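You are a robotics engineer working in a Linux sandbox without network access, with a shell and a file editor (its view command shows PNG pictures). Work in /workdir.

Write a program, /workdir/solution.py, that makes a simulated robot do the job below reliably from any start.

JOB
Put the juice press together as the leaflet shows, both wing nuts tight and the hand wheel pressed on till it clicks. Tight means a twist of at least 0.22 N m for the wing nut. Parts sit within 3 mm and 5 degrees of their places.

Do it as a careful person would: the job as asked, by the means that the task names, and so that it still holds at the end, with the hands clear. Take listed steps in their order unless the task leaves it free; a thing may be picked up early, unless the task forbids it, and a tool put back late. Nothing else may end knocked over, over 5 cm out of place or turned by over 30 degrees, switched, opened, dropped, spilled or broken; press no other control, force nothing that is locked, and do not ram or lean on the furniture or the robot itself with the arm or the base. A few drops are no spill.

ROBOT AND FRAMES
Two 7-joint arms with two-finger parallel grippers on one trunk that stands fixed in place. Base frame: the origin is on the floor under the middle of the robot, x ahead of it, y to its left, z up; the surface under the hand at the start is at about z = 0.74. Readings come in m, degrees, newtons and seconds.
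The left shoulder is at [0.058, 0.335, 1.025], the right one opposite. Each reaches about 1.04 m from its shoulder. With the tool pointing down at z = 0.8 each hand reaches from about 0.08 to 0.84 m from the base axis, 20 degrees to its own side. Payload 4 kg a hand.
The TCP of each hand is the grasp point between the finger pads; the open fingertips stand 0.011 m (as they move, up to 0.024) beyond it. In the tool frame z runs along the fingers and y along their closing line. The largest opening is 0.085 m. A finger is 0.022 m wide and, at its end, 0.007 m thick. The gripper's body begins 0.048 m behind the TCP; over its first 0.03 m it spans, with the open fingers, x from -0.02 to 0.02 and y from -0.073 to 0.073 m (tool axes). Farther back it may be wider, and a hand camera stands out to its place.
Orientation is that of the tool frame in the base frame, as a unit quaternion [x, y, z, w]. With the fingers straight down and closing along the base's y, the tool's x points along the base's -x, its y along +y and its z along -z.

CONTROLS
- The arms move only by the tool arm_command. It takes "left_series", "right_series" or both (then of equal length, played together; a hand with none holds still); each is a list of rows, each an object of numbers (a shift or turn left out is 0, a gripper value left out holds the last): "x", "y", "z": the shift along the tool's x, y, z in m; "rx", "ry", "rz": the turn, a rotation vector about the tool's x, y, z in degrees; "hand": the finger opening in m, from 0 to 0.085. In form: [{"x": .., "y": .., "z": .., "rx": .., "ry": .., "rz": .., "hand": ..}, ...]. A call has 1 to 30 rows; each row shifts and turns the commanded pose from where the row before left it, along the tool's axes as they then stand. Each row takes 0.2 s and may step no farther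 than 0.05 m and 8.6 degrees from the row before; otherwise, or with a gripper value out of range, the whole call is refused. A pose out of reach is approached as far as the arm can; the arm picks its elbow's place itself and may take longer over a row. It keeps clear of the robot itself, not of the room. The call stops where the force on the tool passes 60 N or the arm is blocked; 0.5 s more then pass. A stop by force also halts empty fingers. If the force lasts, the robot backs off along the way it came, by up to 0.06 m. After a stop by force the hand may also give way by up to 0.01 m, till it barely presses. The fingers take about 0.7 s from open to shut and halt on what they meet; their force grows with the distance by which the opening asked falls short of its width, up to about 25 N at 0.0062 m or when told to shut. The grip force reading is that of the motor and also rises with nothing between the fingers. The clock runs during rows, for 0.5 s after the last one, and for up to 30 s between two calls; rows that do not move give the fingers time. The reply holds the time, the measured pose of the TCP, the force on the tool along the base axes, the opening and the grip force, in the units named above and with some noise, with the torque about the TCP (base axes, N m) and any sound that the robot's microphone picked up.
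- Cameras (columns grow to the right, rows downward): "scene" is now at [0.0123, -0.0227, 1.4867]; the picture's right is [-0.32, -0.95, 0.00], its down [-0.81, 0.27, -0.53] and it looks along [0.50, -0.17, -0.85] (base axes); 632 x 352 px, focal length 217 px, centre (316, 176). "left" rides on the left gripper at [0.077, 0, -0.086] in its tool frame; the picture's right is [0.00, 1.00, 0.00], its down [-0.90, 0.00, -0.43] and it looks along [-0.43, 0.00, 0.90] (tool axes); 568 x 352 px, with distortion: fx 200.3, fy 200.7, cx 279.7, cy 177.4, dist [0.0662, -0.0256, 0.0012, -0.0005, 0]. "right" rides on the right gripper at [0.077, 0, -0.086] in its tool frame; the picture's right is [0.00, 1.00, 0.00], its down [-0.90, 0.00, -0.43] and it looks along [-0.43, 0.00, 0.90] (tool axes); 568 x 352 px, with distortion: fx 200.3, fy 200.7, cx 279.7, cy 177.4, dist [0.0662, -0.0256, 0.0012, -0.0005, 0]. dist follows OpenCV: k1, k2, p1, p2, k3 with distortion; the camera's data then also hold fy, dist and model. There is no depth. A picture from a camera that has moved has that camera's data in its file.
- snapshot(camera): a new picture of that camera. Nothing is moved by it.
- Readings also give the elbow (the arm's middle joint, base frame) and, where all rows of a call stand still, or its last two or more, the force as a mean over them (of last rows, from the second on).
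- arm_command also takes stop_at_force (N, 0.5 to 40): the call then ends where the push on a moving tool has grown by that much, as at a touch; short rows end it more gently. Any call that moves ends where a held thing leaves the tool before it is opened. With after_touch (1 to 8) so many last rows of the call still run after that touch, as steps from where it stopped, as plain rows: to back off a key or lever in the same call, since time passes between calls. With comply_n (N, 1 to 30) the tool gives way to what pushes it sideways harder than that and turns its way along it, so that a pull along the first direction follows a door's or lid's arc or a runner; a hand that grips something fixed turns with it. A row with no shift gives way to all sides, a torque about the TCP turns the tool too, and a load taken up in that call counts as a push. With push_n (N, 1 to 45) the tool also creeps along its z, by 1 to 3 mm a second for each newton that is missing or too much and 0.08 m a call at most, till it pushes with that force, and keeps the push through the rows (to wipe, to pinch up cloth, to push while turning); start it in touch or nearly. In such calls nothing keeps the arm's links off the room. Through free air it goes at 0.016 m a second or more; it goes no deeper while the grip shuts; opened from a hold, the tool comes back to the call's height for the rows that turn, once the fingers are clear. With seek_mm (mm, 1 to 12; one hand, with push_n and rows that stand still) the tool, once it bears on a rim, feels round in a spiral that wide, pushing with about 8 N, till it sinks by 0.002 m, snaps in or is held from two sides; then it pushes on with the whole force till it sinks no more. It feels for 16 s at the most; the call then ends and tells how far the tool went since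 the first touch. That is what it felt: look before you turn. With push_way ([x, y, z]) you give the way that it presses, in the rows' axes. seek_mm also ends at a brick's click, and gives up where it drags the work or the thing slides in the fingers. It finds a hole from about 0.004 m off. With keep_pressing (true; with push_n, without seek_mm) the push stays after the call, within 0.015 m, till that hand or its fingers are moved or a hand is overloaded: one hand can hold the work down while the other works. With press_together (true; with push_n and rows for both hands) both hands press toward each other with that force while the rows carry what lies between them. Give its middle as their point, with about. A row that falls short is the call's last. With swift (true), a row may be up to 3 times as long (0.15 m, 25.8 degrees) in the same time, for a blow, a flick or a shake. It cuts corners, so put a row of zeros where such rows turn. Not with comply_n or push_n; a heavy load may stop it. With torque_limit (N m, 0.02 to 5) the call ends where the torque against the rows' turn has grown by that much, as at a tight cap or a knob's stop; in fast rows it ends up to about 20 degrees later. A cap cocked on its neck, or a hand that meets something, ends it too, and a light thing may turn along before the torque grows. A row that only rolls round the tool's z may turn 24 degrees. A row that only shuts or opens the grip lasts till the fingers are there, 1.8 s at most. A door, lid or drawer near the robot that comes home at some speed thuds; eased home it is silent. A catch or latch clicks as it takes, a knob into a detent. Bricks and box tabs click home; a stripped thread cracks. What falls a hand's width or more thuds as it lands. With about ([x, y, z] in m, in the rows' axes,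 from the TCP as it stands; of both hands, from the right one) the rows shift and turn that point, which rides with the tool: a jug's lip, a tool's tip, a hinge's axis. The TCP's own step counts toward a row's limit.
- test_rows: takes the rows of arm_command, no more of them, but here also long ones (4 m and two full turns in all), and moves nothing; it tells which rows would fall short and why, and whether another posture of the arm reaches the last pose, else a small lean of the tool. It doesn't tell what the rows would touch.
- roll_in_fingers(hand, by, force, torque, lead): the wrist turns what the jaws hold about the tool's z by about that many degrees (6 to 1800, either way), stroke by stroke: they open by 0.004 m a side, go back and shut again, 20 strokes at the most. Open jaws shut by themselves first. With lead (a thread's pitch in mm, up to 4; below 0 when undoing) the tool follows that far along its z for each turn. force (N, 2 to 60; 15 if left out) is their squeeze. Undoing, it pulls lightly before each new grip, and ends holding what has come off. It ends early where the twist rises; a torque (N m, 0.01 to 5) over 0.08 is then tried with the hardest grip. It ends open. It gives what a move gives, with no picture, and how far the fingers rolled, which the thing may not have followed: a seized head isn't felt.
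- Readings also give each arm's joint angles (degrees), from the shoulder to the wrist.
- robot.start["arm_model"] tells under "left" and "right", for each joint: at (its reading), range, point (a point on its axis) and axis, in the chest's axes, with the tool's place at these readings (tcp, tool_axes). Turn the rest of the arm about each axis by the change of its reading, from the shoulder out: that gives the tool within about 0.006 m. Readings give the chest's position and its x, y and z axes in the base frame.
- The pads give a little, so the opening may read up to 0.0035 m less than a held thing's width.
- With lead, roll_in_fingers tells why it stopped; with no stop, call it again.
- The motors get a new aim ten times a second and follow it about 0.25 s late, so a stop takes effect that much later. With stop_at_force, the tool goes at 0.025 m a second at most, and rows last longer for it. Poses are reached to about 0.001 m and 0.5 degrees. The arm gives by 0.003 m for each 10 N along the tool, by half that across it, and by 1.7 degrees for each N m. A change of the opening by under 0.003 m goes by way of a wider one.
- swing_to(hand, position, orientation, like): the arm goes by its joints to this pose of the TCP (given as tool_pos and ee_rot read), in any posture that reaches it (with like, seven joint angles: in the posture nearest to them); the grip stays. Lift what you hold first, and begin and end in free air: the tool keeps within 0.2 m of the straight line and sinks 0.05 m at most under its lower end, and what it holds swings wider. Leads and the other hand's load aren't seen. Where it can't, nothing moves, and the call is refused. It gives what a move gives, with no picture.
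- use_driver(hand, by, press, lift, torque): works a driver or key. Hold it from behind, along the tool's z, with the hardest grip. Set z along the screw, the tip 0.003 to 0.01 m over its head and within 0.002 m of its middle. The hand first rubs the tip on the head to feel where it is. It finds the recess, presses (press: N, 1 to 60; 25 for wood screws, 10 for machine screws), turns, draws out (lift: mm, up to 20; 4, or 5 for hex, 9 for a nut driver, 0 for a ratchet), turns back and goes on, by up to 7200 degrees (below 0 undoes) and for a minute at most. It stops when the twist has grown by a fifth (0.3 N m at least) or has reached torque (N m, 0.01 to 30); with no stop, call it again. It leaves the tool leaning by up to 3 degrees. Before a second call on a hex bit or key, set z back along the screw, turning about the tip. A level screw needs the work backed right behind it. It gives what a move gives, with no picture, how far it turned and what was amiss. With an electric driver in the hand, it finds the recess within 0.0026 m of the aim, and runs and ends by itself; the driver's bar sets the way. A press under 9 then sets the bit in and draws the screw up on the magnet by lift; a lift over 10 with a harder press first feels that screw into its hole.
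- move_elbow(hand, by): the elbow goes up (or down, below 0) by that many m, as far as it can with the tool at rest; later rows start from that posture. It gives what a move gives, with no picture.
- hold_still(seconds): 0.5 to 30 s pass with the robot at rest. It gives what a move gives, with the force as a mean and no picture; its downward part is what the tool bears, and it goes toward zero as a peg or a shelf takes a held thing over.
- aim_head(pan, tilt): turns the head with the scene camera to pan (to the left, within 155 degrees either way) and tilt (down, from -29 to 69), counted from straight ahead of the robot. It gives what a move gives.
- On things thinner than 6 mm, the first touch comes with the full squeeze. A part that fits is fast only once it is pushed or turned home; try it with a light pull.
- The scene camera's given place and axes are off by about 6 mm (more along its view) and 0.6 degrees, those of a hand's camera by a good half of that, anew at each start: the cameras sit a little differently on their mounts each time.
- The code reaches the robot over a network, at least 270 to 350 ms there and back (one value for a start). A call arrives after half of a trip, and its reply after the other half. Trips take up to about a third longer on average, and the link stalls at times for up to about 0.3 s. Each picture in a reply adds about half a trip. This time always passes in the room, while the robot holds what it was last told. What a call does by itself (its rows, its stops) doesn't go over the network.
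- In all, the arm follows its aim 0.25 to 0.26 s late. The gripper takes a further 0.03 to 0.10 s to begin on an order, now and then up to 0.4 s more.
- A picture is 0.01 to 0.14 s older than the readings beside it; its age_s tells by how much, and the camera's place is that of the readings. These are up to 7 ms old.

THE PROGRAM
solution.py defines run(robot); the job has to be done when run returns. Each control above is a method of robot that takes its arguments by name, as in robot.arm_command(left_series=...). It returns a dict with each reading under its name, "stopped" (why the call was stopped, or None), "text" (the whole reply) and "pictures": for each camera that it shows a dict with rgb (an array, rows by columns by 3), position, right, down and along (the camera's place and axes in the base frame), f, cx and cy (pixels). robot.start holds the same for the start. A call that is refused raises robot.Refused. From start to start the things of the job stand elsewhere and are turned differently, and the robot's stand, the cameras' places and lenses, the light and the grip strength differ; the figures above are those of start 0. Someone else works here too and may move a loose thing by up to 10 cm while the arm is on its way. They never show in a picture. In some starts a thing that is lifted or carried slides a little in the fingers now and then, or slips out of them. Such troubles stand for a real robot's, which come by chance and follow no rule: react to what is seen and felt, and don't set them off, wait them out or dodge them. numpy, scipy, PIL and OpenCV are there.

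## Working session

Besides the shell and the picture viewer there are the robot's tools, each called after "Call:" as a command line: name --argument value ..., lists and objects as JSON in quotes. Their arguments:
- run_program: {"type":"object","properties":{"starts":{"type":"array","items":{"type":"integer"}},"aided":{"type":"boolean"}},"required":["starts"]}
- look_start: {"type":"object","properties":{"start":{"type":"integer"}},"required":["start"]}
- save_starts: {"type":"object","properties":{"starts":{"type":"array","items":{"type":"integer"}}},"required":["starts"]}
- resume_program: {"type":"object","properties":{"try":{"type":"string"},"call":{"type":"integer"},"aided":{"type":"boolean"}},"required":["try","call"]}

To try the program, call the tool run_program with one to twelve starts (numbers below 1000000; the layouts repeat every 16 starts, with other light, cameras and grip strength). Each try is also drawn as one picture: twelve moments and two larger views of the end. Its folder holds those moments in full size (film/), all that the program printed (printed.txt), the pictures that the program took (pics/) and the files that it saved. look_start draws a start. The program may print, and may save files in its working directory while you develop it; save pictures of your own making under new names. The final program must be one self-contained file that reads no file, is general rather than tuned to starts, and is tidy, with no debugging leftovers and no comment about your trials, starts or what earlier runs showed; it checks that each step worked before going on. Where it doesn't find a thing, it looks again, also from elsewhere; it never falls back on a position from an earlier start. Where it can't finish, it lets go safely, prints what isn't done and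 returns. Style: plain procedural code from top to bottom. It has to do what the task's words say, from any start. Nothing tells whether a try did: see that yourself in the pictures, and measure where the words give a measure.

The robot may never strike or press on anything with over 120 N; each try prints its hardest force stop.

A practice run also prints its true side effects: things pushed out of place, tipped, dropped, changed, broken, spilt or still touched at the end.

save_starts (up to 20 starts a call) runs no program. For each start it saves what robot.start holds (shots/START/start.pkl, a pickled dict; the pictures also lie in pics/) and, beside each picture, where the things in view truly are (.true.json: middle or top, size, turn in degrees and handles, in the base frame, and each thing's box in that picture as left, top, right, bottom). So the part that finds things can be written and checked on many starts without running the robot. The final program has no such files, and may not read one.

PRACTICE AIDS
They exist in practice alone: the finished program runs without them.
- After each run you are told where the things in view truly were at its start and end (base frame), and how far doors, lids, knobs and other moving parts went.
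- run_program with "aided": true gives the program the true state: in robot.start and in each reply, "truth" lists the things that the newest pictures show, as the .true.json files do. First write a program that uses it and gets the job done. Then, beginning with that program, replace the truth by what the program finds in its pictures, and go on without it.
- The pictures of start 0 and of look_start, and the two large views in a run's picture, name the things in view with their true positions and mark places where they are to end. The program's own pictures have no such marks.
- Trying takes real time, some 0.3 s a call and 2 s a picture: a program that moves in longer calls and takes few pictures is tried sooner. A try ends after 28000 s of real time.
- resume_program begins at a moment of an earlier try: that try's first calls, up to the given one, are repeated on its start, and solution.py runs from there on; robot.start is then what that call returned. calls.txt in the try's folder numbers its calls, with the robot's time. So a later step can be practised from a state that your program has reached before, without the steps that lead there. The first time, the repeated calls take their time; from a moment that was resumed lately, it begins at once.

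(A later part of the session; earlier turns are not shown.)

```bash
cd /workdir; cat src/30_find.py src/40_plan.py
```

```text
# ---------------------------------------------------------------- finding things

def mosaic(pictures, grid):
    """The median of the pictures on a level grid: what stands at that level comes out sharp."""
    layers, shown = map(np.array, zip(*(from_above(picture, grid) for picture in pictures)))
    layers[~shown] = np.inf
    layers.sort(axis=0)
    count = shown.sum(0)[None, ..., None]
    middle = sum(np.take_along_axis(layers, np.maximum(index, 0), 0)[0] for index in ((count - 1) // 2, count // 2)) / 2
    return np.where(count[0] > 0, middle, 1).astype(np.float32)


def ramp(value, zero, one):
    return np.clip((value - zero) / (one - zero), 0, 1)


def likeness(rgb, colour):
    """How well pixels fit a colour's name, from 0 to 1."""
    red, green, blue = np.moveaxis(rgb, -1, 0)
    total = red + green + blue + 0.1
    grey = ramp((rgb.max(-1) - rgb.min(-1)) / total, 0.13, 0.07)
    if colour == 'red':
        return ramp((red - 2 * green + blue) / total, 0.06, 0.18)
    if colour == 'yellow':
        return ramp((green - blue) / total, 0.035, 0.09) * ramp((red - green) / total, 0, 0.025)
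    if colour == 'brass':
        return likeness(rgb, 'yellow') * ramp(green - blue, 0.1, 0.5)
    if colour == 'oak':
        return likeness(rgb, 'yellow') * ramp((red - blue) / total, 0.08, 0.2)
    if colour == 'dark':
        return ramp(total, 2.75, 1.75) * grey
    if colour == 'white':
        return ramp(total, 3.1, 3.55) * grey
    if colour == 'cream':
        return ramp(total + 4 * (red - blue), 3, 4.8) * grey
    return ramp(total, 1.9, 2.3) * grey


def find_table(pictures):
    """Corners of the table top."""
    grid = ground((0.6, 0), (0.55, 1.0), 0.005, TABLE)
    shown = np.any([project(picture, grid)[1] for picture in pictures], axis=0)
    grey = (shown & (likeness(mosaic(pictures, grid), 'grey') > 0.5)).astype(np.uint8)
    _, labels, stats, _ = cv2.connectedComponentsWithStats(cv2.morphologyEx(grey, cv2.MORPH_OPEN, np.ones((5, 5))))
    top = grid[labels == 1 + stats[1:, cv2.CC_STAT_AREA].argmax()]
    return cv2.convexHull(top[:, :2].astype(np.float32))[:, 0]


def painted(outlines, corner, cell, size):
    """A mask of outlines on a grid that begins at this corner."""
    mask = np.zeros(size, np.uint8)
    for points in outlines:
        solid = cv2.contourArea(points.astype(np.float32), oriented=True) > 0
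        cv2.fillPoly(mask, [((points - corner)[:, ::-1] / cell * 16).round().astype(np.int32)], int(solid), shift=4)
    return mask


def spots(kind, pictures, known, centre, reach, floor):
    """Places, off the known things, where the pictures have this kind of thing's patch of colour; the best first."""
    shape = SHAPES[kind]
    size = max(np.linalg.norm(outline(solid), axis=1).max() for solid in shape.patch)
    cell = float(np.clip(size / 16, 0.0015, 0.004))
    grid = ground(centre, np.add(reach, size), cell, floor + shape.level)
    image = likeness(mosaic(pictures, grid), shape.colour)
    taken = [placed(outline(solid), thing.place) for thing in known for solid in SHAPES[thing.kind].bulk
             if thing.place[3] + solid[5] < floor + 0.065 and thing.place[3] + solid[6] > floor]
    table = painted([now.table], grid[0, 0, :2], cell, image.shape)
    free = table > painted(taken, grid[0, 0, :2], cell, image.shape)
    backdrop = np.maximum(image, 1 - cv2.erode(table, np.ones((3, 3))))
    band = int(np.clip(0.6 * size, 0.007, 0.02) / cell)
    half = int(size / cell) + band + 1
    boxy = any(solid[2] for solid in shape.patch)
    best, yaws = np.zeros((2, *image.shape))
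    for yaw in range(0, shape.period, 4) if boxy else [0]:
        inside, unsure = (painted([placed(outline(solid), (0, 0, yaw)) for solid in solids], -half * cell, cell,
                                  (2 * half + 1,) * 2) for solids in (shape.patch, shape.others if boxy else []))
        near, far = (cv2.dilate(inside, cv2.getStructuringElement(cv2.MORPH_ELLIPSE, (2 * n + 1,) * 2)) for n in (1, band))
        around = far > near | unsure
        score = (cv2.filter2D(image, -1, inside / inside.sum()) - cv2.filter2D(backdrop, -1, around / around.sum())) * free
        yaws[score > best] = yaw
        best = np.maximum(best, score)
    peaks = (best == cv2.dilate(best, np.ones((half | 1,) * 2))) & (best > 0.08)
    return sorted(((score, standing(point, yaw, floor)) for score, point, yaw in zip(best[peaks], grid[peaks], yaws[peaks])),
                  key=lambda spot: -spot[0])


def resampled(loop, spacing):
    """Evenly spaced points round a closed line."""
    loop = np.vstack([loop, loop[:1]])
    way = np.r_[0, np.cumsum(np.linalg.norm(np.diff(loop, axis=0), axis=1))]
    stops = np.linspace(0, way[-1], max(int(way[-1] / spacing), 12), endpoint=False)
    return np.stack([np.interp(stops, way, column) for column in loop.T], 1)


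def contour(solid, eye, spacing):
    """The line round a solid as an eye sees it; of a hole, the foot of its far side and the top of its near side."""
    if solid[4] < 0:
        corners = outline(solid)
        return resampled(np.c_[corners, np.where(((corners - solid[:2]) * (eye[:2] - corners)).sum(1) < 0, *solid[5:])], spacing)
    corners = corners_of(solid)
    sight = corners.mean(0) - eye
    across = np.cross([1, 1e-3, 0], sight)
    flat = (corners - eye) @ np.c_[np.cross(sight, across), across, sight]
    return resampled(corners[cv2.convexHull(np.float32(flat[:, :2] / flat[:, 2:]), returnPoints=False)[:, 0]], spacing)


def silhouette(picture, shape, place):
    """Points of a thing's outline against its background, with their pixels and outward normals."""
    eye = (camera_of(picture)[0] - place[[0, 1, 3]]) @ attitude(place)
    spacing = 2 * np.linalg.norm(picture.position - [*place[:2], place[3]]) / picture.fx
    cover = np.zeros(picture.rgb.shape[:2], np.uint8)
    found = []
    for solid in shape.seen + shape.others:
        points = contour(solid, eye, spacing)
        pixels, shown = visible(picture, in_room(points, place))
        cv2.fillPoly(cover, [np.clip(pixels, -2000, 2000).round().astype(np.int32)], int(solid[4] >= 0))
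        if solid in shape.seen:
            normal = (np.roll(pixels, -1, 0) - np.roll(pixels, 1, 0))[:, ::-1] * [-1, 1]
            found.append(np.c_[points, pixels, normal / (np.linalg.norm(normal, axis=1)[:, None] + 1e-9)][shown])
    found = np.vstack(found)
    found = found[at(cover, found[:, 3:5] + 2.2 * found[:, 5:]) == 0]
    return found[:, :3], found[:, 3:5], found[:, 5:]


def edges(picture, shape, place, reach):
    """For each point of the outline the strongest edge nearby: its pixel, weight and distance.
    Against a thing of like colour any change of brightness counts."""
    points, pixels, normal = silhouette(picture, shape, place)
    steps = np.arange(-reach - 1.5, reach + 1.6, 0.5)
    probes = pixels[:, None] + steps[:, None] * normal[:, None]
    on_its_like = at(picture.alike, pixels + 3 * normal)[:, None]
    drops = []
    for tint in TINTS[shape.tint] + (TINTS['any'][:2] if on_its_like.any() else []):
        if tint not in picture.tinted:
            picture.tinted[tint] = cv2.GaussianBlur(picture.rgb @ np.float32(tint), None, 0.7)
        profile = map_coordinates(picture.tinted[tint], [probes[..., 1], probes[..., 0]], order=1, mode='nearest')
        drops.append((profile[:, :-4] - profile[:, 4:]) * (tint in TINTS[shape.tint] or on_its_like))
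    drop, steps = np.max(drops, axis=0), steps[2:-2]
    best = 1 + (drop * np.exp(-0.5 * (steps / reach) ** 2))[:, 1:-1].argmax(1)
    before, peak, after = (drop[np.arange(len(best)), best + k] for k in (-1, 0, 1))
    offset = steps[best] + 0.5 * np.clip(0.5 * (after - before) / np.maximum(2 * peak - before - after, 1e-6), -1, 1)
    return Record(picture=picture, points=points, pixels=pixels + offset[:, None] * normal, normal=normal,
                  weight=ramp(peak, 0.015, 0.08), offset=offset)


def misfit(match, place, mount=None):
    return ((project(match.picture, in_room(match.points, place), mount)[0] - match.pixels) * match.normal).sum(1)


def agreement(pictures, shape, place, reach=2):
    """The share of the outline that lies on an edge of the pictures."""
    matches = [edges(picture, shape, place, reach) for picture in pictures]
    hits = np.concatenate([match.weight * ramp(abs(match.offset) / reach, 0.9, 0.3) for match in matches])
    return hits.sum() / (len(hits) + 3)


def colouring(pictures, shape, place):
    """How well the pictures have the thing's colour just within the outline of its patch, also where no known thing
    accounts for it."""
    values = [(0, 0)]
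    for picture in pictures:
        _, pixels, normal = silhouette(picture, Record(seen=shape.patch, others=[]), place)
        inside = pixels - 2 * normal
        like = likeness(at(picture.rgb, inside), shape.colour)
        values.extend(zip(like, like * (1 - at(picture.alike, inside))))
    share, fresh_share = np.mean(values, axis=0)
    return ramp(share, 0.15, 0.55) * ramp(fresh_share, -0.06, 0.06)


def fit(pictures, shape, place, reaches=(5, 3, 2), free=3):
    """Change the first so many numbers of a place until the thing's outline lies on the edges in the pictures."""
    scale = np.diag([0.001, 0.001, 1, 0.001, 1, 1])[:free]
    for reach in reaches:
        matches = [edges(picture, shape, place, reach) for picture in pictures]

        def errors(change):
            return np.concatenate([match.weight * misfit(match, place + change @ scale) for match in matches]
                                  + [0.03 * change])

        place = place + least_squares(errors, np.zeros(len(scale)), loss='cauchy', f_scale=0.25 * reach,
                                      max_nfev=6).x @ scale
    return place


def showing(pictures, point, count=6):
    """The nearest of the pictures that show a point and its close surroundings."""
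    points = point + 0.02 * np.r_[np.eye(3), -np.eye(3)[:2]]
    return sorted((picture for picture in pictures if project(picture, points)[1].all()),
                  key=lambda picture: np.linalg.norm(picture.position - points[2]))[:count]


def matched(kind, pictures, place):
    """The place of a loose thing that stands about here, turned any way."""
    shape = SHAPES[kind]
    for reach in (5, 3):
        turns = [place + [0, 0, yaw, 0, 0, 0] for yaw in range(0, shape.period or 1, 4 if kind == 'press head' else 12)]
        place = max(turns, key=lambda turned: agreement(pictures[:3], shape, turned, reach + 1))
        place = fit(pictures, shape, place, (reach, reach - 1))
    return place


def find(kind, pictures, known, centre, reach):
    """The place where both colour and outline fit this kind of thing best, and how well, from 0 to 1."""
    best, pictures = (0, None), usable(pictures, kind)
    for colour_score, place in spots(kind, pictures, known, centre, reach, TABLE)[:8]:
        near = showing(pictures, place[[0, 1, 3]])
        if near and np.sqrt(colour_score) > best[0]:
            place = matched(kind, near, place)
            score = np.sqrt(colour_score) * agreement(near, SHAPES[kind], place)
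            if score > best[0] and all(np.linalg.norm(thing.place[:2] - place[:2]) > 0.016 for thing in known):
                best = score, place
    return best


def guesses(kind, pictures, known, centre, reach):
    """For the best spots of a fallen thing's colour, at any level, groups of places in which it may lie there."""
    for floor in TABLE + np.array([0, 0.012, 0.03, 0.045, 0.128]):
        found = spots(kind, pictures, known, centre, reach, floor)[:8 if floor == TABLE else 2]
        for (_, spot), tip in product(found, [(0, 0), *LYING[kind]]):
            yield [tipped(kind, spot, yaw, tip) for yaw in range(0, 360 if any(tip) else SHAPES[kind].period or 1, 15)]


def summits(values, grid, count):
    """The points of a grid at the highest peaks of its values."""
    values = gaussian_filter(values, 0.8)
    peaks = (values == maximum_filter(values, 5)) & (values > 0.5)
    return grid[peaks][values[peaks].argsort()[::-1][:count]]


def stave_guesses(pictures, centre, reach):
    """Groups of places in which a stave would fill space that the pictures show as wood of no known thing,
    or would lie between the rows of the rack."""
    cell = 0.005
    grid = np.stack([ground(centre, reach, cell, z) for z in TABLE + np.arange(-0.007, 0.17, cell)], 2)
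    votes = np.zeros(grid.shape[:3])
    for picture in pictures:
        pixels, shown = visible(picture, grid)
        votes += shown * at(likeness(picture.rgb, 'oak') * (2 - picture.alike) - 1, pixels)
    votes[..., :2] = -len(pictures)
    tips = np.array([tip for tip in product(range(-90, 91, 9), repeat=2) if np.hypot(*tip) < 95])
    lengthwise = Rotation.from_rotvec(np.pad(tips, ((0, 0), (0, 1))), degrees=True).apply(UP)
    bars = []
    for seed in summits(np.maximum(votes, -1), grid, 30):
        points = seed + np.arange(-0.095, 0.096, cell)[:, None, None] * lengthwise
        along = map_coordinates(votes, np.moveaxis(points - grid[0, 0, 0], -1, 0) / cell, order=1, cval=-len(pictures))
        sums = np.array([along[first:first + 20].sum(0) for first in range(20)])
        first, index = np.unravel_index(sums.argmax(), sums.shape)
        bars.append((sums.max(), points[first, index] - cell / 2 * lengthwise[index], tips[index]))
    for _, foot, tip in sorted(bars, key=lambda bar: -bar[0])[:10]:
        yield [np.array([*foot[:2], yaw, foot[2], *placed(tip, (0, 0, -yaw))]) for yaw in range(0, 180, 15)]
    for foot in summits(np.maximum(votes[..., 4:23].sum(2), -5), grid[:, :, 4], 6):
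        yield [standing(foot[:2] + aside, yaw, TABLE + BOARD_TOP) for yaw in range(0, 180, 20)
               for aside in product((-0.005, 0, 0.005), repeat=2)]
    for x, (tip, yaw) in product((-0.05, 0, 0.05), (((90, 0), 90), ((0, 90), 0))):
        spots_across = [standing(placed((x, y), now.rack.place), 0, TABLE + BOARD_TOP) for y in (-0.012, -0.004, 0.004, 0.012)]
        yield [tipped('stave', spot, now.rack.place[2] + yaw + turn, tip) for spot in spots_across for turn in range(-16, 17, 8)]


def laid_down(place):
    """The nearest place in which a stave rests on the table: on edge, flat or on end."""
    frame = attitude(place)
    tip, level_axis, yaw = [((0, 90), 2, 0), ((90, 0), 2, 90), ((0, 0), 0, 0)][abs(frame[2]).argmax()]
    return tipped('stave', standing(middle_of('stave', place), 0, TABLE), bearing(frame[:, level_axis]) + yaw, tip)


def refined(kind, shape, pictures, start):
    """Fitted places near a start, each with the trust that it earns: most where the thing rests on a level floor."""
    free = fit(pictures, shape, start, (7, 5, 3, 2), 6)
    yield 0.85, free
    if tuple(start[4:]) in [(0, 0), *LYING[kind]]:
        yield 1, fit(pictures, shape, start, (4, 2))
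    if kind == 'stave':
        yield 1, fit(pictures, shape, laid_down(free), (4, 2))
        slid = [np.insert(in_room(slide * UP, free), [2, 3, 3], free[[2, 4, 5]]) for slide in np.arange(-0.03, 0.031, 0.003)]
< truncated lines 276-422 >
...or."""
    level, height = spread(poses, balls, rows)
    tops = np.maximum(np.where(level < balls[:, 3, None] + margin, rows[:, 7], 0).max(-1), floor)
    lift = np.maximum((tops + balls[:, 3] + margin - height).max(-1), 0)
    return poses + np.outer(lift, [0, 0, 1, 0, 0]).reshape(np.shape(poses))


def routes(hand, start, goal, balls, rows, floor):
    """Paths that rise where they must, cross over the obstacles and the floor and sink again, all within reach."""
    least = min(0, spare_reach(hand, start)[0]) - 0.002
    for detour in [(0, 0)] + [size * direction(angle) for size in (0.06, 0.14) for angle in range(0, 360, 45)]:
        via = (start + goal) / 2 + [*detour, 0, 0, 0]
        path = np.vstack([start, line(start, via), line(via, goal)])
        need = raised(path * [1, 1, 0, 1, 1], balls, rows, 0.018, floor)[:, 2]
        need = np.maximum(need, np.maximum(np.r_[need[1:], 0], np.r_[0, need[:-1]]))
        need = np.minimum(np.maximum.accumulate(need), np.maximum.accumulate(need[::-1])[::-1])
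        path[:, 2] = np.maximum(path[:, 2] if floor > LOW else min(start[2], goal[2]), need)
        corners = np.vstack([start, path, goal])
        path = np.vstack([line(*pair, 0.045) for pair in zip(corners, corners[1:]) if abs(pair[1] - pair[0]).max() > 1e-6] or [goal])
        if spare_reach(hand, path).min() > least:
            yield path


def route(hand, start, goal, balls, rows):
    """A path for the hand, well above the table if it can reach that; None if there is none."""
    return next(chain.from_iterable(routes(hand, start, goal, balls, rows, floor) for floor in (CRUISE, LOW)), None)


def low_route(hand, start, goal, balls, rows):
    """The path on which a load stays lowest, so that it would not fall far; None if there is none."""
    def height_by_length(path):
        return np.linalg.norm(np.diff(path[:, :3], axis=0), axis=1) @ (path[1:, 2] - TABLE)

    return min(routes(hand, start, goal, balls, rows, LOW), key=height_by_length, default=None)


def holds(hand, place, grip, lean, step):
    """The poses in which a hand holds a thing at this place."""
    poses = np.zeros((360 // step, 5))
    poses[:, 3], poses[:, 4] = place[2] + grip.yaw + np.arange(0, 360, step), lean
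    upright, sideways = direction(abs(lean))
    past_pinch = (grip.deep - 0.011 * sideways) / upright
    pinched = place[[0, 1, 3]] + grip.pinch * UP + axes(poses * [1, 1, 1, 1, 0]) @ [*grip.off, 0]
    poses[:, :3] = pinched - axes(poses)[..., 2] * (fingertip(grip.span) - past_pinch)
    return unwound(hand, poses)


def awkwardness(hand, poses, grip, rows):
    """What each pose costs in room, reach and turn of the wrist; infinite where it can't be had."""
    spare = np.minimum(spare_reach(hand, poses), spare_reach(hand, poses + [0, 0, 0.05, 0, 0]))
    room = np.full(len(poses), -1.0)
    if spare.max() > 0:
        room[spare > 0] = clearance(poses[spare > 0], hand_balls(grip.opening), rows)
    roll = poses[:, 3] - bearing(shoulder_to_wrist(hand, poses)) - 180
    cost = 4 * ramp(room, 0.012, 0) ** 2 + 2 * ramp(spare, 0.04, 0) ** 2 + (roll / 180) ** 2 + (poses[:, 4] / 20) ** 2
    cost += sum(3 * (abs(poses - failed) < [0.01, 0.01, 0.01, 20, 6]).all(1) for failed in now.failed)
    return np.where(room > 0.001, cost, np.inf)


def easiest(hand, place, grip, lean, step, rows):
    """The two easiest holds, with their costs."""
    poses = holds(hand, place, grip, lean, step)
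    costs = awkwardness(hand, poses, grip, rows)
    return [(costs[index], poses[index]) for index in costs.argsort()[:2] if costs[index] < np.inf]


def direct(things, target):
    """The easiest way to take one of these like things straight to the target, or None.
    A nut that is to be screwed on has to be held by its boss, with the tool along its axis."""
    kind = things[0].kind
    screwed = kind == 'wing nut' and target[3] > TABLE
    any_yaw = kind in ('wing nut', 'hand wheel')
    around = [obstacles(thing) for thing in things]
    ways = []
    for hand, grip, lean in product(HANDS, GRIPS[kind][:1 if screwed else None], (0,) if screwed else LEANS):
        puts = easiest(hand, target, grip, lean, 15 if any_yaw else grip.step, around[0])
        for thing, rows in zip(things, around) if puts else ():
            for (pick_cost, pick), (put_cost, put) in product(easiest(hand, thing.place, grip, lean, grip.step, rows), puts):
                ways.append(Record(cost=pick_cost + put_cost + grip.yaw / 90, thing=thing, hand=hand, grip=grip,
                                   pick=pick, put=put, lean=lean, tilt=0, target=target, rows=rows))
    for way in sorted(ways, key=lambda way: way.cost)[:40]:
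        way.load = load_balls(kind, way.thing.place, way.pick)
        if route(way.hand, way.pick, way.put, np.vstack([hand_balls(way.grip.opening), way.load]), way.rows) is not None:
            return way
    return None


def slot_places():
    return [standing(placed(slot, now.rack.place), now.rack.place[2], TABLE + BOARD_TOP) for slot in SLOTS]


def free_points(rows, near):
    """Points of the table with room round them; the nearest first."""
    points = [point for point in ground((0.5, -0.1), (0.25, 0.65), 0.05, TABLE).reshape(-1, 3)
              if cv2.pointPolygonTest(now.table, tuple(point[:2]), True) > 0.09 and beside(point, rows).min() > 0.06]
    return sorted(points, key=lambda point: np.linalg.norm(point[:2] - near[:2]))


def resting_places(thing):
    """Free places where a thing can be set down on its way; the nearest first."""
    if thing.kind == 'stave':
        return [place for place in sorted(slot_places(), key=lambda place: np.linalg.norm(place[:2] - thing.place[:2]))
                if all(np.linalg.norm(other.place[:2] - place[:2]) > 0.015 for other in now.things if other.kind == 'stave')]
    rows = obstacles(thing)
    places = [standing(point, thing.place[2], TABLE) for point in free_points(rows, thing.place)]
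    return [place for place in places if beside(hull_of(thing.kind, place), rows).min() > 0.03]


def resting_pose(way, start):
    """The easiest pose that puts the held thing on a free part of the table, or None.
    A thing that will not be upright yet needs room for the leaning hand that takes it again."""
    hand, balls = way.hand, np.vstack([hand_balls(way.grip.opening), way.load])
    poses = np.array([[*point, yaw, way.lean] for point in free_points(way.rows, start)[:60] for yaw in range(0, 360, 30)])
    if not len(poses):
        return None
    leaning = unwound(hand, poses * [1, 1, 1, 1, 0] + [0, 0, 0.02, 0, -37])
    poses[:, :2] -= (axes(poses) @ way.load[:, :3].mean(0))[:, :2]
    poses[:, 2] -= min((way.load[:, :3] @ axes(poses[0])[2]).min(), lowest_finger(way.grip.span, way.lean) - 0.002)
    poses = unwound(hand, poses)
    costs = awkwardness(hand, poses, way.grip, way.rows) + 4 * np.linalg.norm(poses[:, :2] - start[:2], axis=1)
    if way.tilt > 5:
        costs += np.minimum(awkwardness(hand, leaning, grip_of(0, OPEN, 0, 0), way.rows), 20)
    costs[room_round(shoulder_to_wrist(hand, poses) + SHOULDER[hand], way.rows[:-1]) < 0.1] = np.inf
    for index in costs.argsort()[:min(12, np.isfinite(costs).sum())]:
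        if (clearance(poses[index], way.load, way.rows)[0] > 0.02
                and route(hand, start, poses[index], balls, way.rows) is not None):
            return poses[index]
    return None


def fallen_holds(thing, grip, rows):
    """Poses that hold a fallen thing with the fingertips off the floor, each with the turn that would set it upright."""
    frame, middle = attitude(thing.place), middle_of(thing.kind, thing.place)
    most_slant = 0.135 if grip.step < 180 else 0.87 if thing.kind == 'stave' and grip.yaw else 0.5
    for end, spin in product((1, -1) if thing.kind == 'stave' else (1,), range(0, 360, grip.step)):
        closing, axis = frame[:, :2] @ direction(spin + grip.yaw + 90), end * frame[:, 2]
        if abs(closing[2]) < most_slant:
            yaw = bearing(closing) - 90
            pinched = middle + axis * (grip.pinch - top_of(thing.kind) / 2) + frame[:, :2] @ placed(grip.off, (0, 0, spin))
            poses = np.array([[*pinched, yaw, lean] for lean in (-45, -37, -28, -15, 0, 15, 30)])
            poses[:, :3] -= axes(poses)[..., 2] * (fingertip(grip.span) - grip.deep)
            fingers = np.vstack([balls[balls[:, 3] < 0.01] for balls in (hand_balls(grip.span), hand_balls(grip.opening))])
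            floor = np.vstack([rows[rows[:, 7] < pinched[2] - 0.003], TRUNK])
            yield raised(poses, fingers, floor, 0.0025), np.degrees(np.arctan2(axis[:2] @ direction(yaw), axis[2]))


def off_the_table(way):
    """Whether the hand, at the way's lean, stays clear of the table when its load stands on it."""
    balls, up = hand_balls(way.grip.opening), axes([0, 0, 0, 0, way.lean])[2]
    return (balls[:, :3] @ up - balls[:, 3])[balls[:, 3] > 0.01].min() > (way.load[:, :3] @ up).min() + 0.003


def righting(thing):
    """The easiest way to set a fallen thing on the table: upright, or as nearly so as a hand can turn it at once."""
    rows, ways = obstacles(thing), []
    for hand, grip in product(HANDS, FALLEN_GRIPS[thing.kind]):
        for poses, tip in fallen_holds(thing, grip, rows):
            poses = unwound(hand, poses)
            costs = awkwardness(hand, poses, grip, rows) + 40 * abs(grip.pinch - 0.07)
            costs[clearance(poses, hand_balls(grip.span), rows) < 0.0015] = np.inf
            for cost, pose in zip(costs[costs < np.inf], poses[costs < np.inf]):
                load = load_balls(thing.kind, thing.place, pose)
                for lean in (pose[4] + tip, pose[4], *(() if thing.kind == 'stave' else (-45, -30, 30, 45, 60))):
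                    tilt = abs(wrap(pose[4] + tip - lean))
                    ways.append(Record(cost=cost + (lean / 30) ** 2 + min((tilt / 10) ** 2, 15 + tilt / 5), thing=thing, hand=hand,
                                       grip=grip, pick=pose, lean=lean, tilt=tilt, target=None, rows=rows, load=load))
    ways = [way for way in sorted(ways, key=lambda way: way.cost) if STEEPEST[0] < way.lean < STEEPEST[1] and off_the_table(way)]
    return next((way for way in ways[:30] if resting_pose(way, way.pick) is not None), None)


def pushing(thing):
    """The best way to push a thing that lies on the table into the open with the shut fingers, or None."""
    rows, points, middle = obstacles(thing), hull_of(thing.kind, thing.place), middle_of(thing.kind, thing.place)
    tall = rows[rows[:, 7] > TABLE + 0.07]

    def tightness(step):
        return (np.mean(ramp(room_round(points + step, rows), 0.012, -0.004))
                + 0.3 * ramp(beside(middle + step, tall).min(), 0.1, 0.03))

    grip, ways = grip_of(0, 0, 0, 0), []
    for size, angle in product((0.025, 0.05), range(0, 360, 20)):
        ahead = np.r_[direction(angle), 0]
        step = size * ahead
        if (tightness(step / 3) > tightness(0) + 0.03 or tightness(step) > tightness(0) - 0.03
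                or cv2.pointPolygonTest(now.table, tuple((middle + step)[:2]), True) < 0.06):
            continue
        in_line = points[abs((points - middle) @ np.cross(UP, ahead)) < 0.016]
        spot = middle + (((in_line - middle) @ ahead).min() - 0.018) * ahead
        poses = np.array([[*spot, yaw, lean] for yaw in range(0, 360, 15) for lean in (0, -15, 15, -30, 30, -45)])
        poses[:, :3] -= axes(poses)[..., 2] * fingertip(0)
        poses[:, 2] = TABLE + 0.003 - lowest_finger(0, poses[:, 4])
        step += 0.008 * ahead
        for hand in HANDS:
            poses = unwound(hand, poses)
            costs = awkwardness(hand, poses, grip, obstacles())
            costs += sum(awkwardness(hand, poses + [*part * step, 0, 0], grip, rows) for part in (0.5, 1)) / 2
            ways.append(Record(cost=costs.min() + 30 * tightness(step), thing=thing, hand=hand, grip=grip,
                               pick=poses[costs.argmin()], step=step, target=None, rows=rows))
    return min((way for way in ways if way.cost < np.inf), key=lambda way: way.cost, default=None)


def free_of(thing, target):
    """Whether another thing of the same kind has room at the target."""
    return room_round(hull_of(thing.kind, target), pillars([thing])).min() > 0.004


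def unblocking(fallen, target):
    """A way to take off a part that keeps the hand from a fallen one: a stave on to the target, or else aside."""
    def distance(place):
        return np.linalg.norm(place[:2] - middle_of(fallen.kind, fallen.place)[:2])

    everything = now.things
    movable = [thing for thing in others_than(fallen) if not tip_of(thing.place) and (
        thing.kind == fallen.kind == 'stave' or thing.kind in ('press head', 'hoop') and not thing.step)]
    for reach in (0.12, 0.2):
        close_by = [thing for thing in movable if distance(thing.place) < reach]
        now.things = [thing for thing in everything if all(thing is not other for other in close_by)]
        helps = righting(fallen)
        now.things = everything
        if not helps:
            continue
        balls = hand_balls(helps.grip.opening)
        for thing in sorted(close_by, key=lambda thing: clearance(helps.pick, balls, pillars([thing]))[0]):
            aside = [place for place in resting_places(thing) if distance(place) > max(reach, distance(thing.place) + 0.05)]
            onward = thing.kind == fallen.kind and not thing.step and free_of(fallen, target)
            for place in [target] if onward else aside[:12]:
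                way = direct([thing], place)
                if way:
                    return way
    return None


def by_stages(things, target):
    """The easiest next move towards the target: straight there, or else to a place from where it is easier."""
    best = direct(things, target)
    bar = best.cost - 1.5 if best else np.inf
    for thing in things if bar > 1.5 else ():
        for place in resting_places(thing)[:25]:
            first = direct([thing], place)
            if first and first.cost < bar:
                stand, thing.place = thing.place, place
                onward = direct([thing], target)
                thing.place = stand
                if onward and onward.cost < bar:
                    best, bar = first, max(first.cost, onward.cost) - 0.5
    return best


def plan(things, target):
    """The next move with one of these like things. One that has gone astray comes first, unless no hand gets at it yet."""
    urgent = [thing for thing in things if tip_of(thing.place)] or [thing for thing in things if thing.just_seen] or things
    first = urgent[0]
    rest = [thing for thing in things if thing is not first and not tip_of(thing.place)]
    way = (not tip_of(first.place) and by_stages(urgent, target) or righting(first)
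           or unblocking(first, target) or pushing(first)
           or rest and free_of(first, target) and by_stages(rest, target))
    if not way:
        raise Trouble(f'no hand can get at the {first.kind}')
    return way
```

```bash
cd /workdir; cat src/50_look.py
```

```text
# ---------------------------------------------------------------- going about and looking

SURVEY = {'right': [(0.36, -0.45), (0.58, -0.42), (0.56, -0.14), (0.36, -0.14)],
          'left': [(0.36, 0.42), (0.58, 0.36), (0.56, 0.1), (0.36, 0.1)]}
WHOLE_TABLE = (0.58, -0.1), (0.42, 0.8)
SURE = {'hoop': 0.35, 'press head': 0.3, 'drain plate': 0.25, 'hand wheel': 0.4, 'wing nut': 0.25, 'strainer': 0.55}


def lifted(pose, height):
    return pose + [0, 0, height, 0, 0]


def travel(hand, pose, opening, way):
    balls = np.vstack([hand_balls(way.grip.opening), way.load] if way else [hand_balls(opening), hand_balls(width(hand))])
    path = (low_route if way else route)(hand, pose_of(hand), unwound(hand, pose), balls, obstacles(way and way.thing))
    arrived = path is not None and follow(hand, path, opening)
    if way and not holding(way):
        raise Lost
    return arrived


def wound_up(hand):
    """Whether the shoulder has turned far away from the elbow-up posture, or the wrist has flipped over."""
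    joints = now.reply[hand + '_joint angles']
    return abs(joints[0] - posture(hand, pose_of(hand))[0][0, 0]) > 55 or joints[5] < 0


def go(hand, pose, opening, way=None):
    """Take a hand over everything to a pose, with the other one out of the way; tells whether it got there.
    With a way, it carries its thing. An arm that winds itself up is set right by its joints."""
    if now.out not in (None, hand) and not go(now.out, PARK[now.out], OPEN):
        raise Trouble(f'the {now.out} hand does not get out of the way')
    now.out = hand
    if travel(hand, pose, opening, way) and (way or not wound_up(hand)):
        return True
    if not travel(hand, PARK[hand], opening, way):
        shift(hand, max(1.15 - pose_of(hand)[2], 0) * UP)
    if pose_of(hand)[2] > 1.05 and not swing(hand, PARK[hand]) and swing(hand, STRETCHED[hand]):
        swing(hand, PARK[hand])
    return travel(hand, pose, opening, way)


def view(hand, point, roll, lean, height):
    """A picture of a point, from as near to the wanted pose as the hand can reach."""
    outward = bearing(point[:2] - SHOULDER[hand][:2])
    pose = np.array([0, 0, height, outward + 180 + roll, lean])
    camera, sight = axes(pose) @ CAMERA_PLACE, axes(pose) @ [-0.28, 0, 0.96]
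    pose[:2] = (point - camera - sight * (point[2] - height - camera[2]) / sight[2])[:2]
    poses = unwound(hand, pose - np.outer(np.arange(0, 0.5, 0.01), [*direction(outward), 0, 0, 0]))
    poses = raised(poses, hand_balls(OPEN), obstacles(), 0.03)
    within = poses[(spare_reach(hand, poses) > 0.008) & (poses[:, 0] > 0.2)]
    if len(within):
        go(hand, within[0], OPEN)
    return look(hand)


def survey():
    """Pictures of the whole table from high up."""
    pictures = []
    for hand in HANDS:
        for x, y in SURVEY[hand]:
            go(hand, np.array([x, y, 1.13, 180, -22]), OPEN)
            pictures.append(look(hand))
    return pictures


def rack_views():
    point = np.r_[now.rack.place[:2], TABLE + 0.05]
    return [view('left', point, roll, lean, 1.0) for roll, lean in ((-70, 0), (0, -20), (80, 0))]


def add_thing(kind, place):
    now.things.append(Record(kind=kind, place=place, step=None, just_seen=False))
    return now.things[-1]


def find_fixture(kind, pictures):
    for least in (0.4, 0.3):
        found = [spot for some in (pictures, usable(pictures, kind)) for spot in spots(kind, some, now.things, *WHOLE_TABLE, TABLE)]
        score, place = max(found, key=lambda spot: spot[0], default=(0, None))
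        if score > least:
            return add_thing(kind, place)
        pictures += survey()
    raise Trouble(f'the {kind} is not to be seen')


def take_stock():
    """Find the fixed things, set the cameras right by them, and find the loose parts."""
    for hand in HANDS:
        swing(hand, PARK[hand])
    pictures = survey()
    now.table = find_table(pictures)
    now.base = find_fixture('base', pictures)
    find_fixture('leaflet', pictures)
    now.rack = find_fixture('rack', pictures)
    base, rack = (np.r_[thing.place[:2], TABLE + 0.05] for thing in (now.base, now.rack))
    pictures += rack_views()
    for roll, lean in ((140, 0), (70, 0), (0, -25), (-70, 0), (-140, 0)):
        pictures.append(view('left', base, roll, lean, 1.0))
    for point, roll, lean in ((base, -140, 0), (base, -70, -20), (base, 0, 0), (base, 70, -20), (base, 140, 0), (rack, 70, 0),
                              (rack, 0, -25)):
        pictures.append(view('right', point, roll, lean, 1.0))
    calibrate(pictures, [(now.base, SHAPES['base']), (now.rack, rack_with(SLOTS))])
    if agreement(pictures, SHAPES['base'], now.base.place) < 0.6:
        raise Trouble('the base is not seen clearly enough')
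    for place in slot_places():
        add_thing('stave', place)
    for kind in ('hoop', 'press head', 'drain plate', 'hand wheel', 'wing nut', 'wing nut', 'strainer'):
        score, place = find(kind, pictures, now.things, *WHOLE_TABLE)
        if score < SURE[kind]:
            score, place = find(kind, survey(), now.things, *WHOLE_TABLE)
        thing = add_thing(kind, standing(base, 0, TABLE) if place is None else place)
        if score < SURE[kind] and not look_for(thing, middle_of(kind, thing.place), []):
            raise Trouble(f'the {kind} is not to be seen')


def still_there(hand, thing):
    """Look at a part from close by and correct its place."""
    score, place = find(thing.kind, [look(hand)], others_than(thing), thing.place[:2], 0.012)
    if score < 0.25 or np.linalg.norm(place[:2] - thing.place[:2]) > 0.02:
        return False
    thing.place = place
    return True


def check_rack():
    """The rack stands loose: see where it is now, and with it the staves in it. Gives the pictures of it."""
    standing_in = {index: thing for index, slot in enumerate(slot_places()) for thing in now.things
                   if np.array_equal(thing.place, slot)}
    pictures, shape, old = rack_views(), rack_with([SLOTS[index] for index in standing_in]), now.rack.place
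    known = [thing for thing in others_than(now.rack) if thing.kind != 'stave']
    starts = [standing(spot, old[2] + wrap(spot[2] - old[2], 180), TABLE)
              for _, spot in spots('rack', pictures, known, old[:2], 0.11, TABLE)[:2]]
    fits = [fit(pictures, shape, start, (8, 5, 3, 2)) for start in (old, *starts)]
    place = max(fits, key=lambda place: agreement(pictures, shape, place))
    if agreement(pictures, shape, place) > agreement(pictures, shape, old) + 0.05:
        now.rack.place = place
        for index, thing in standing_in.items():
            thing.place = slot_places()[index]
    return pictures


def settled(kind, place, seats):
    """A place that is nearly upright, made upright. A stave that stands in a seat is turned as the seat is."""
    for seat in seats if kind == 'stave' and tip_of(place) < 12 else ():
        if seat[3] > TABLE and not tip_of(seat) and np.linalg.norm(middle_of(kind, place) - middle_of(kind, seat)) < 0.008:
            return standing(in_room(0.09 * UP, place), *seat[2:4])
    return place if tip_of(place) > 3 else standing(place, *place[2:4])


def look_for(thing, point, seats):
    """Find a part again, however it lies: round this point first, then on the whole table, and last from all sides.
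    Tells whether it was found; if not, it is no longer among the known things."""
    kind, others = thing.kind, others_than(thing)
    pictures = check_rack() if kind == 'stave' else []
    likely = seats = [*seats, thing.place, *(resting_places(thing) if kind == 'stave' else ())]
    surveyed = False
    for turn in (0, 22, -22, 11, -11):
        hand = min(HANDS, key=lambda hand: dazzled(hand, kind) + abs(point[1] - SHOULDER[hand][1] - 0.02))
        pictures += [view(hand, point, roll + turn, 18, 0.91) for roll in (-135, -45, 45, 135)]
        score, place = find_fallen(kind, pictures, others, point[:2], 0.25, likely)
        close = score > 0.3 and np.linalg.norm((middle_of(kind, place) - point)[:2]) < 0.05
        if close and (surveyed or score > 0.6):
            thing.place, thing.just_seen = settled(kind, place, seats), True
            return True
        if close or score < 0.3:
            if surveyed:
                break
            pictures += survey()
            surveyed = True
            score, place = find_fallen(kind, pictures, others, *WHOLE_TABLE, likely)
            if place is None:
                break
        point, likely = middle_of(kind, place), [*likely, place]
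    now.things = others
    return False
```

```bash
cd /workdir; cat src/60_work.py
```

```text
# ---------------------------------------------------------------- picking up and setting down

DEPTH = {'drain plate': 0.014, 'strainer': 0.016, 'stave': 0.014, 'hoop': 0.013, 'press head': 0.031, 'wing nut': 0.003,
         'hand wheel': 0.011}
PITCH = 0.00125


def where(hand, point):
    """Where a point is that rides with the tool."""
    position, frame = measured(hand)
    return position + frame @ point


def centre(hand, point, goal, tolerance):
    """Bring a point of the tool to the goal, which the arm hits only roughly each time; False if it touches."""
    for _ in range(4):
        error = goal - where(hand, point)
        if np.linalg.norm(error[:2]) < tolerance and abs(error[2]) < 0.002:
            break
        if shift(hand, error, stop_at_force=5):
            return False
    return True


def lower(hand, point, goal, depth, beyond, tolerance, force):
    """Centre a point of the tool this far over the goal, then let it down till it is beyond it or touches.
    Tells how far above the goal it ends."""
    if centre(hand, point, goal + depth * UP, tolerance):
        error = goal - where(hand, point)
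        shift(hand, error * [0.5, 0.5, 1] - beyond * UP, stop_at_force=force)
    return where(hand, point)[2] - goal[2]


def holding(way):
    return abs(width(way.hand) - way.grip.span + 0.0005) < 0.0033


def overlap(way, pose):
    """How far the fingertips reach below the top of the thing that they hold in this pose."""
    return (way.load[:, :3] @ axes(pose)[2]).max() - lowest_finger(way.grip.span, pose[4])


def let_go(way):
    """Open the fingers and draw them off the thing."""
    set_fingers(way.hand, max(way.grip.opening, width(way.hand) + 0.007))
    shift(way.hand, (overlap(way, pose_of(way.hand)) + 0.012) * UP)


def slide_out(way, margin):
    """Draw a thing sideways from under what hangs over it."""
    steps = (np.arange(0, 0.07, 0.003)[:, None, None] * direction(np.arange(0, 360, 15))).reshape(-1, 2)
    poses = lifted(way.pick, 0.004) + np.pad(steps, ((0, 0), (0, 3)))
    rows = way.rows[beside(way.pick[:2], way.rows).argsort()[:30]]
    free = np.minimum(clearance(poses, way.load, rows) - margin, clearance(poses, hand_balls(way.grip.span), rows)) > 0
    if free.argmax():
        shift(way.hand, 0.0015 * UP)
        shift(way.hand, np.r_[steps[free.argmax()], 0], stop_at_force=12)


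def reach_down(way, depth):
    """Bring the fingers from above to the pick, or a little beside it if one of them meets an edge; tells whether
    they got there."""
    hand = way.hand
    if follow(hand, line(pose_of(hand), lifted(way.pick, depth)), stop_at_force=5):
        for aside in (0, 0.003, -0.003):
            if lower(hand, np.zeros(3), way.pick[:3] + aside * axes(way.pick)[:, 1], depth, 0, 0.001, 4) < 0.004:
                if now.reply['stopped']:
                    shift(hand, 0.001 * UP)
                return True
            shift(hand, 0.006 * UP)
    shift(hand, 0.03 * UP)
    now.failed.append(way.pick)
    return False


def pick_up(way):
    """Grip a thing and lift it a little; tells whether the hand has it."""
    hand, thing, grip = way.hand, way.thing, way.grip
    depth = overlap(way, way.pick) + 0.006
    upright_on_table = thing.place[3] == TABLE and not tip_of(thing.place)
    check = upright_on_table and thing.kind != 'stave' and way.target is not None
    just_seen, thing.just_seen = thing.just_seen, False
    opening = OPEN if check else grip.opening
    if not go(hand, raised(lifted(way.pick, 0.06 if check else depth), hand_balls(opening), way.rows, 0.012), opening):
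        now.failed.append(way.pick)
        return False
    if check:
        if not still_there(hand, thing) and not just_seen:
            return False
        way.pick = min(holds(hand, thing.place, grip, way.pick[4], grip.step), key=lambda pose: abs(pose[3] - way.pick[3]))
        set_fingers(hand, grip.opening)
    if not reach_down(way, depth):
        return False
    set_fingers(hand, 0)
    position, frame = measured(hand)
    way.point = (thing.place[[0, 1, 3]] - position) @ frame
    way.point[1] = -grip.off[1]
    if not holding(way):
        now.failed.append(way.pick)
        let_go(way)
        return False
    if hull_of(thing.kind, thing.place)[:, 2].min() < TABLE + 0.004:
        slide_out(way, 0.004 if upright_on_table else 0)
    shift(hand, 0.02 * UP)
    if not holding(way):
        raise Lost
    return True


def carry_over(way, pose, height):
    """Carry the thing to at least this height over a pose; tells whether it got there."""
    return go(way.hand, raised(lifted(pose, height), np.vstack([hand_balls(way.grip.span), way.load]), way.rows, 0.012), 0, way)


def put_aside(way):
    """Set what the hand holds on a free part of the table and let go; tells about where it then is."""
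    hand = way.hand
    way.grip = Record(**dict(vars(way.grip), span=width(hand), opening=min(max(way.grip.opening, width(hand) + 0.01), OPEN)))
    pose = resting_pose(way, pose_of(hand))
    if pose is not None and carry_over(way, pose, 0.025):
        lower(hand, np.zeros(3), pose[:3], 0.02, 0.012, 0.003, 3)
    else:
        shift(hand, -0.3 * UP, stop_at_force=3)
    point = where(hand, way.load[:, :3].mean(0))
    let_go(way)
    return point


def push(way):
    """Put the shut fingers down beside a thing and push it along; tells about where it then is."""
    hand = way.hand
    now.failed.append(way.pick)
    if go(hand, raised(lifted(way.pick, 0.02), hand_balls(0), obstacles(), 0.012), 0):
        if follow(hand, line(pose_of(hand), way.pick), stop_at_force=4):
            shift(hand, way.step, stop_at_force=6)
            shift(hand, -0.15 * way.step)
        shift(hand, 0.03 * UP)
    return middle_of(way.thing.kind, way.thing.place) + way.step


# ---------------------------------------------------------------- fitting the parts

def set_down(way, force):
    """Carry the thing over its target and let it down till it bears; tells how far above the target that is."""
    depth = DEPTH[way.thing.kind] + 0.006
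    if not carry_over(way, way.put, depth + 0.012):
        raise Lost
    gap = lower(way.hand, way.point, way.target[[0, 1, 3]], depth, 0.006, 0.0007, force)
    if not holding(way):
        raise Lost
    return gap


def feel_in(way, force, seek):
    """Feel round for the way in; tells how far above the target the thing then is."""
    play(way.hand, [{'x': 0}] * 3, push_n=force, seek_mm=seek)
    return where(way.hand, way.point)[2] - way.target[3]


def seat(way, seek):
    if set_down(way, 10) > 0.003:
        if feel_in(way, 8, seek) > 0.008:
            return False
        shift(way.hand, (way.target[[0, 1, 3]] - where(way.hand, way.point)) * [0.7, 0.7, 0], stop_at_force=6)
    return True


def press_on(way, seek):
    """Push the hand wheel onto the spindle till it clicks."""
    set_down(way, 10)
    if 'snap' not in now.reply['text']:
        feel_in(way, 25, seek)
    return 'snap' in now.reply['text'] and 'pop' not in now.reply['text']


def fast(hand):
    """Try with a light pull whether the held thing is fixed."""
    before = measured(hand)[0][2]
    return bool(play(hand, [{'z': -0.0015}] * 6, stop_at_force=8)) and measured(hand)[0][2] < before + 0.005


def tighten(hand):
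    """Turn on in small steps: the fingers slide round the boss till they meet the wings, then the twist rises."""
    for _ in range(10):
        play(hand, [{'rz': 3.5}] * 2)
        if now.reply[hand + '_wrist_torque'][2] > 0.6:
            return True
    return False


def screw_on(way, seek):
    """Start a wing nut on its stud and run it down, half a turn to a grip, till it is tight."""
    hand = way.hand
    last_yaw = bearing(way.put[:2] - SHOULDER[hand][:2]) + 90
    way.put[3] = last_yaw + 240
    if set_down(way, 4) > 0.0015 and seek > 3:
        feel_in(way, 6, 3)
    for _ in range(4):
        play(hand, [{'rz': 15}] * 4, push_n=4, torque_limit=0.2)
    if not fast(hand):
        return False
    pose = np.r_[way.target[:2], pose_of(hand)[2] + 0.002, 0, 0]
    for _ in range(22):
        pose[3] = pose_of(hand)[3] + 180
        play(hand, [{'hand': 0.052}] + [{'rz': -22.5}] * 8)
        follow(hand, [pose])
        set_fingers(hand, 0)
        if width(hand) < 0.002:
            raise Lost
        count = round((pose[3] - last_yaw) / 18)
        pose[2] -= PITCH * count / 20
        if play(hand, [{'rz': 18, 'z': PITCH / 20}] * count, torque_limit=0.15) and tighten(hand):
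            return True
    raise Trouble('the wing nut does not get tight')


def move_part(way, finish):
    """Take a thing along a way; None if it ends at the way's target, else the point round which to look for it."""
    try:
        if not pick_up(way):
            return middle_of(way.thing.kind, way.thing.place)
        if way.target is not None and any(finish(way, seek) for seek in (3, 6)):
            let_go(way)
            return None
    except Lost:
        pass
    try:
        if width(way.hand) > 0.002:
            return put_aside(way)
    except Lost:
        pass
    return np.r_[pose_of(way.hand)[:2], TABLE + 0.02]


def loose_parts(kind):
    return [thing for thing in now.things if thing.kind == kind and not thing.step]


def bring(kind, target, finish):
    """Take a loose thing of this kind to a target, whatever happens to it on the way, and give that thing.
    One that has gone out of sight is looked for again when no other is left, or when it may be what blocks the target."""
    now.failed = []
    for attempt in range(16):
        missing = sum(step.kind == kind for step in STEPS) > sum(thing.kind == kind for thing in now.things)
        if missing and (attempt % 3 == 2 or not loose_parts(kind)):
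            home = now.rack if kind == 'stave' and not loose_parts(kind) else now.base
            if not look_for(add_thing(kind, target), middle_of(home.kind, home.place), []) and not loose_parts(kind):
                raise Trouble(f'the {kind} is not to be seen')
        way = plan(loose_parts(kind), target)
        thing = way.thing
        thing.step = None
        point = move_part(way, finish if way.target is target else seat) if way.grip.span else push(way)
        if point is not None:
            look_for(thing, point, [] if way.target is None else [way.target])
            continue
        thing.place = way.target.copy()
        if thing.kind == 'wing nut':
            thing.place[2] = pose_of(way.hand)[3]
        if way.target is target:
            return thing
    raise Trouble(f'the {kind} could not be brought to its place')


def clear_base():
    """Set the head further off if its bar hangs over the base."""
    for head in loose_parts('press head'):
        hull = hull_of(head.kind, head.place)
        if beside(hull[hull[:, 2] > TABLE + 0.05], pillars([now.base])).min() < 0.004:
            ways = [way for way in (direct([head], place) for place in resting_places(head)[:30]) if way]
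            if not ways:
                raise Trouble('the press head is in the way, with no room for it elsewhere')
            rooms = [beside(hull_of(head.kind, way.target), way.rows).min() for way in ways]
            bring(head.kind, ways[np.argmin([way.cost + ramp(room, 0.08, 0.03) for way, room in zip(ways, rooms)])].target, seat)


def step_of(kind, x, y, yaw, height, finish=seat):
    """A step of the leaflet: a kind of part, its place in the base's frame, and how it is fitted."""
    return Record(kind=kind, point=(x, y), yaw=yaw, height=height, finish=finish)


STEPS = [step_of('drain plate', 0, 0, 0, 0.028),
         step_of('strainer', -SOCKET, 0, 0, 0.022),
         *(step_of('stave', *POCKET * direction(angle), angle + 90, 0.028)
           for angle in (-90, 90, -60, -120, -30, -150, 0, 180, 30, 150, 60, 120)),
         step_of('hoop', 0, 0, 0, 0.115),
         step_of('press head', 0, 0, 90, 0.100),
         *(step_of('wing nut', 0, side, 0, 0.192, screw_on) for side in (-POST, POST)),
         step_of('hand wheel', 0, 0, 0, 0.205, press_on)]


def steps_due():
    return [step for step in STEPS if all(thing.step is not step for thing in now.things)]


def fit_part(step):
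    target = standing(placed(step.point, now.base.place), now.base.place[2] + step.yaw, TABLE + step.height)
    bring(step.kind, target, step.finish).step = step


def withdraw():
    """Let down and release what the hand may still hold, and take the hand away."""
    hand = now.out
    if hand and now.reply[hand + '_finger_force'] > 10 and width(hand) > 0.002:
        shift(hand, -0.3 * UP, stop_at_force=3)
        set_fingers(hand, min(width(hand) + 0.012, OPEN))
    if hand:
        go(hand, PARK[hand], OPEN)


def run(robot):
    now.robot, now.reply, now.things, now.out, now.failed = robot, robot.start, [], None, []
    now.aim, now.doubt, now.grey = {}, {}, {}
    now.mount = {hand: np.zeros(8) for hand in HANDS}
    try:
        take_stock()
        clear_base()
        for _ in range(2 * len(STEPS)):
            if steps_due():
                fit_part(steps_due()[0])
    except (Trouble, robot.Refused) as trouble:
        print(f'Stopped: {trouble}.')
    try:
        withdraw()
    except (Trouble, robot.Refused) as trouble:
        print(f'The hand is not quite clear: {trouble}.')
    missing = ', '.join(step.kind for step in steps_due())
    print(f'Not fitted: {missing}.' if missing else 'The press is put together.')
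```

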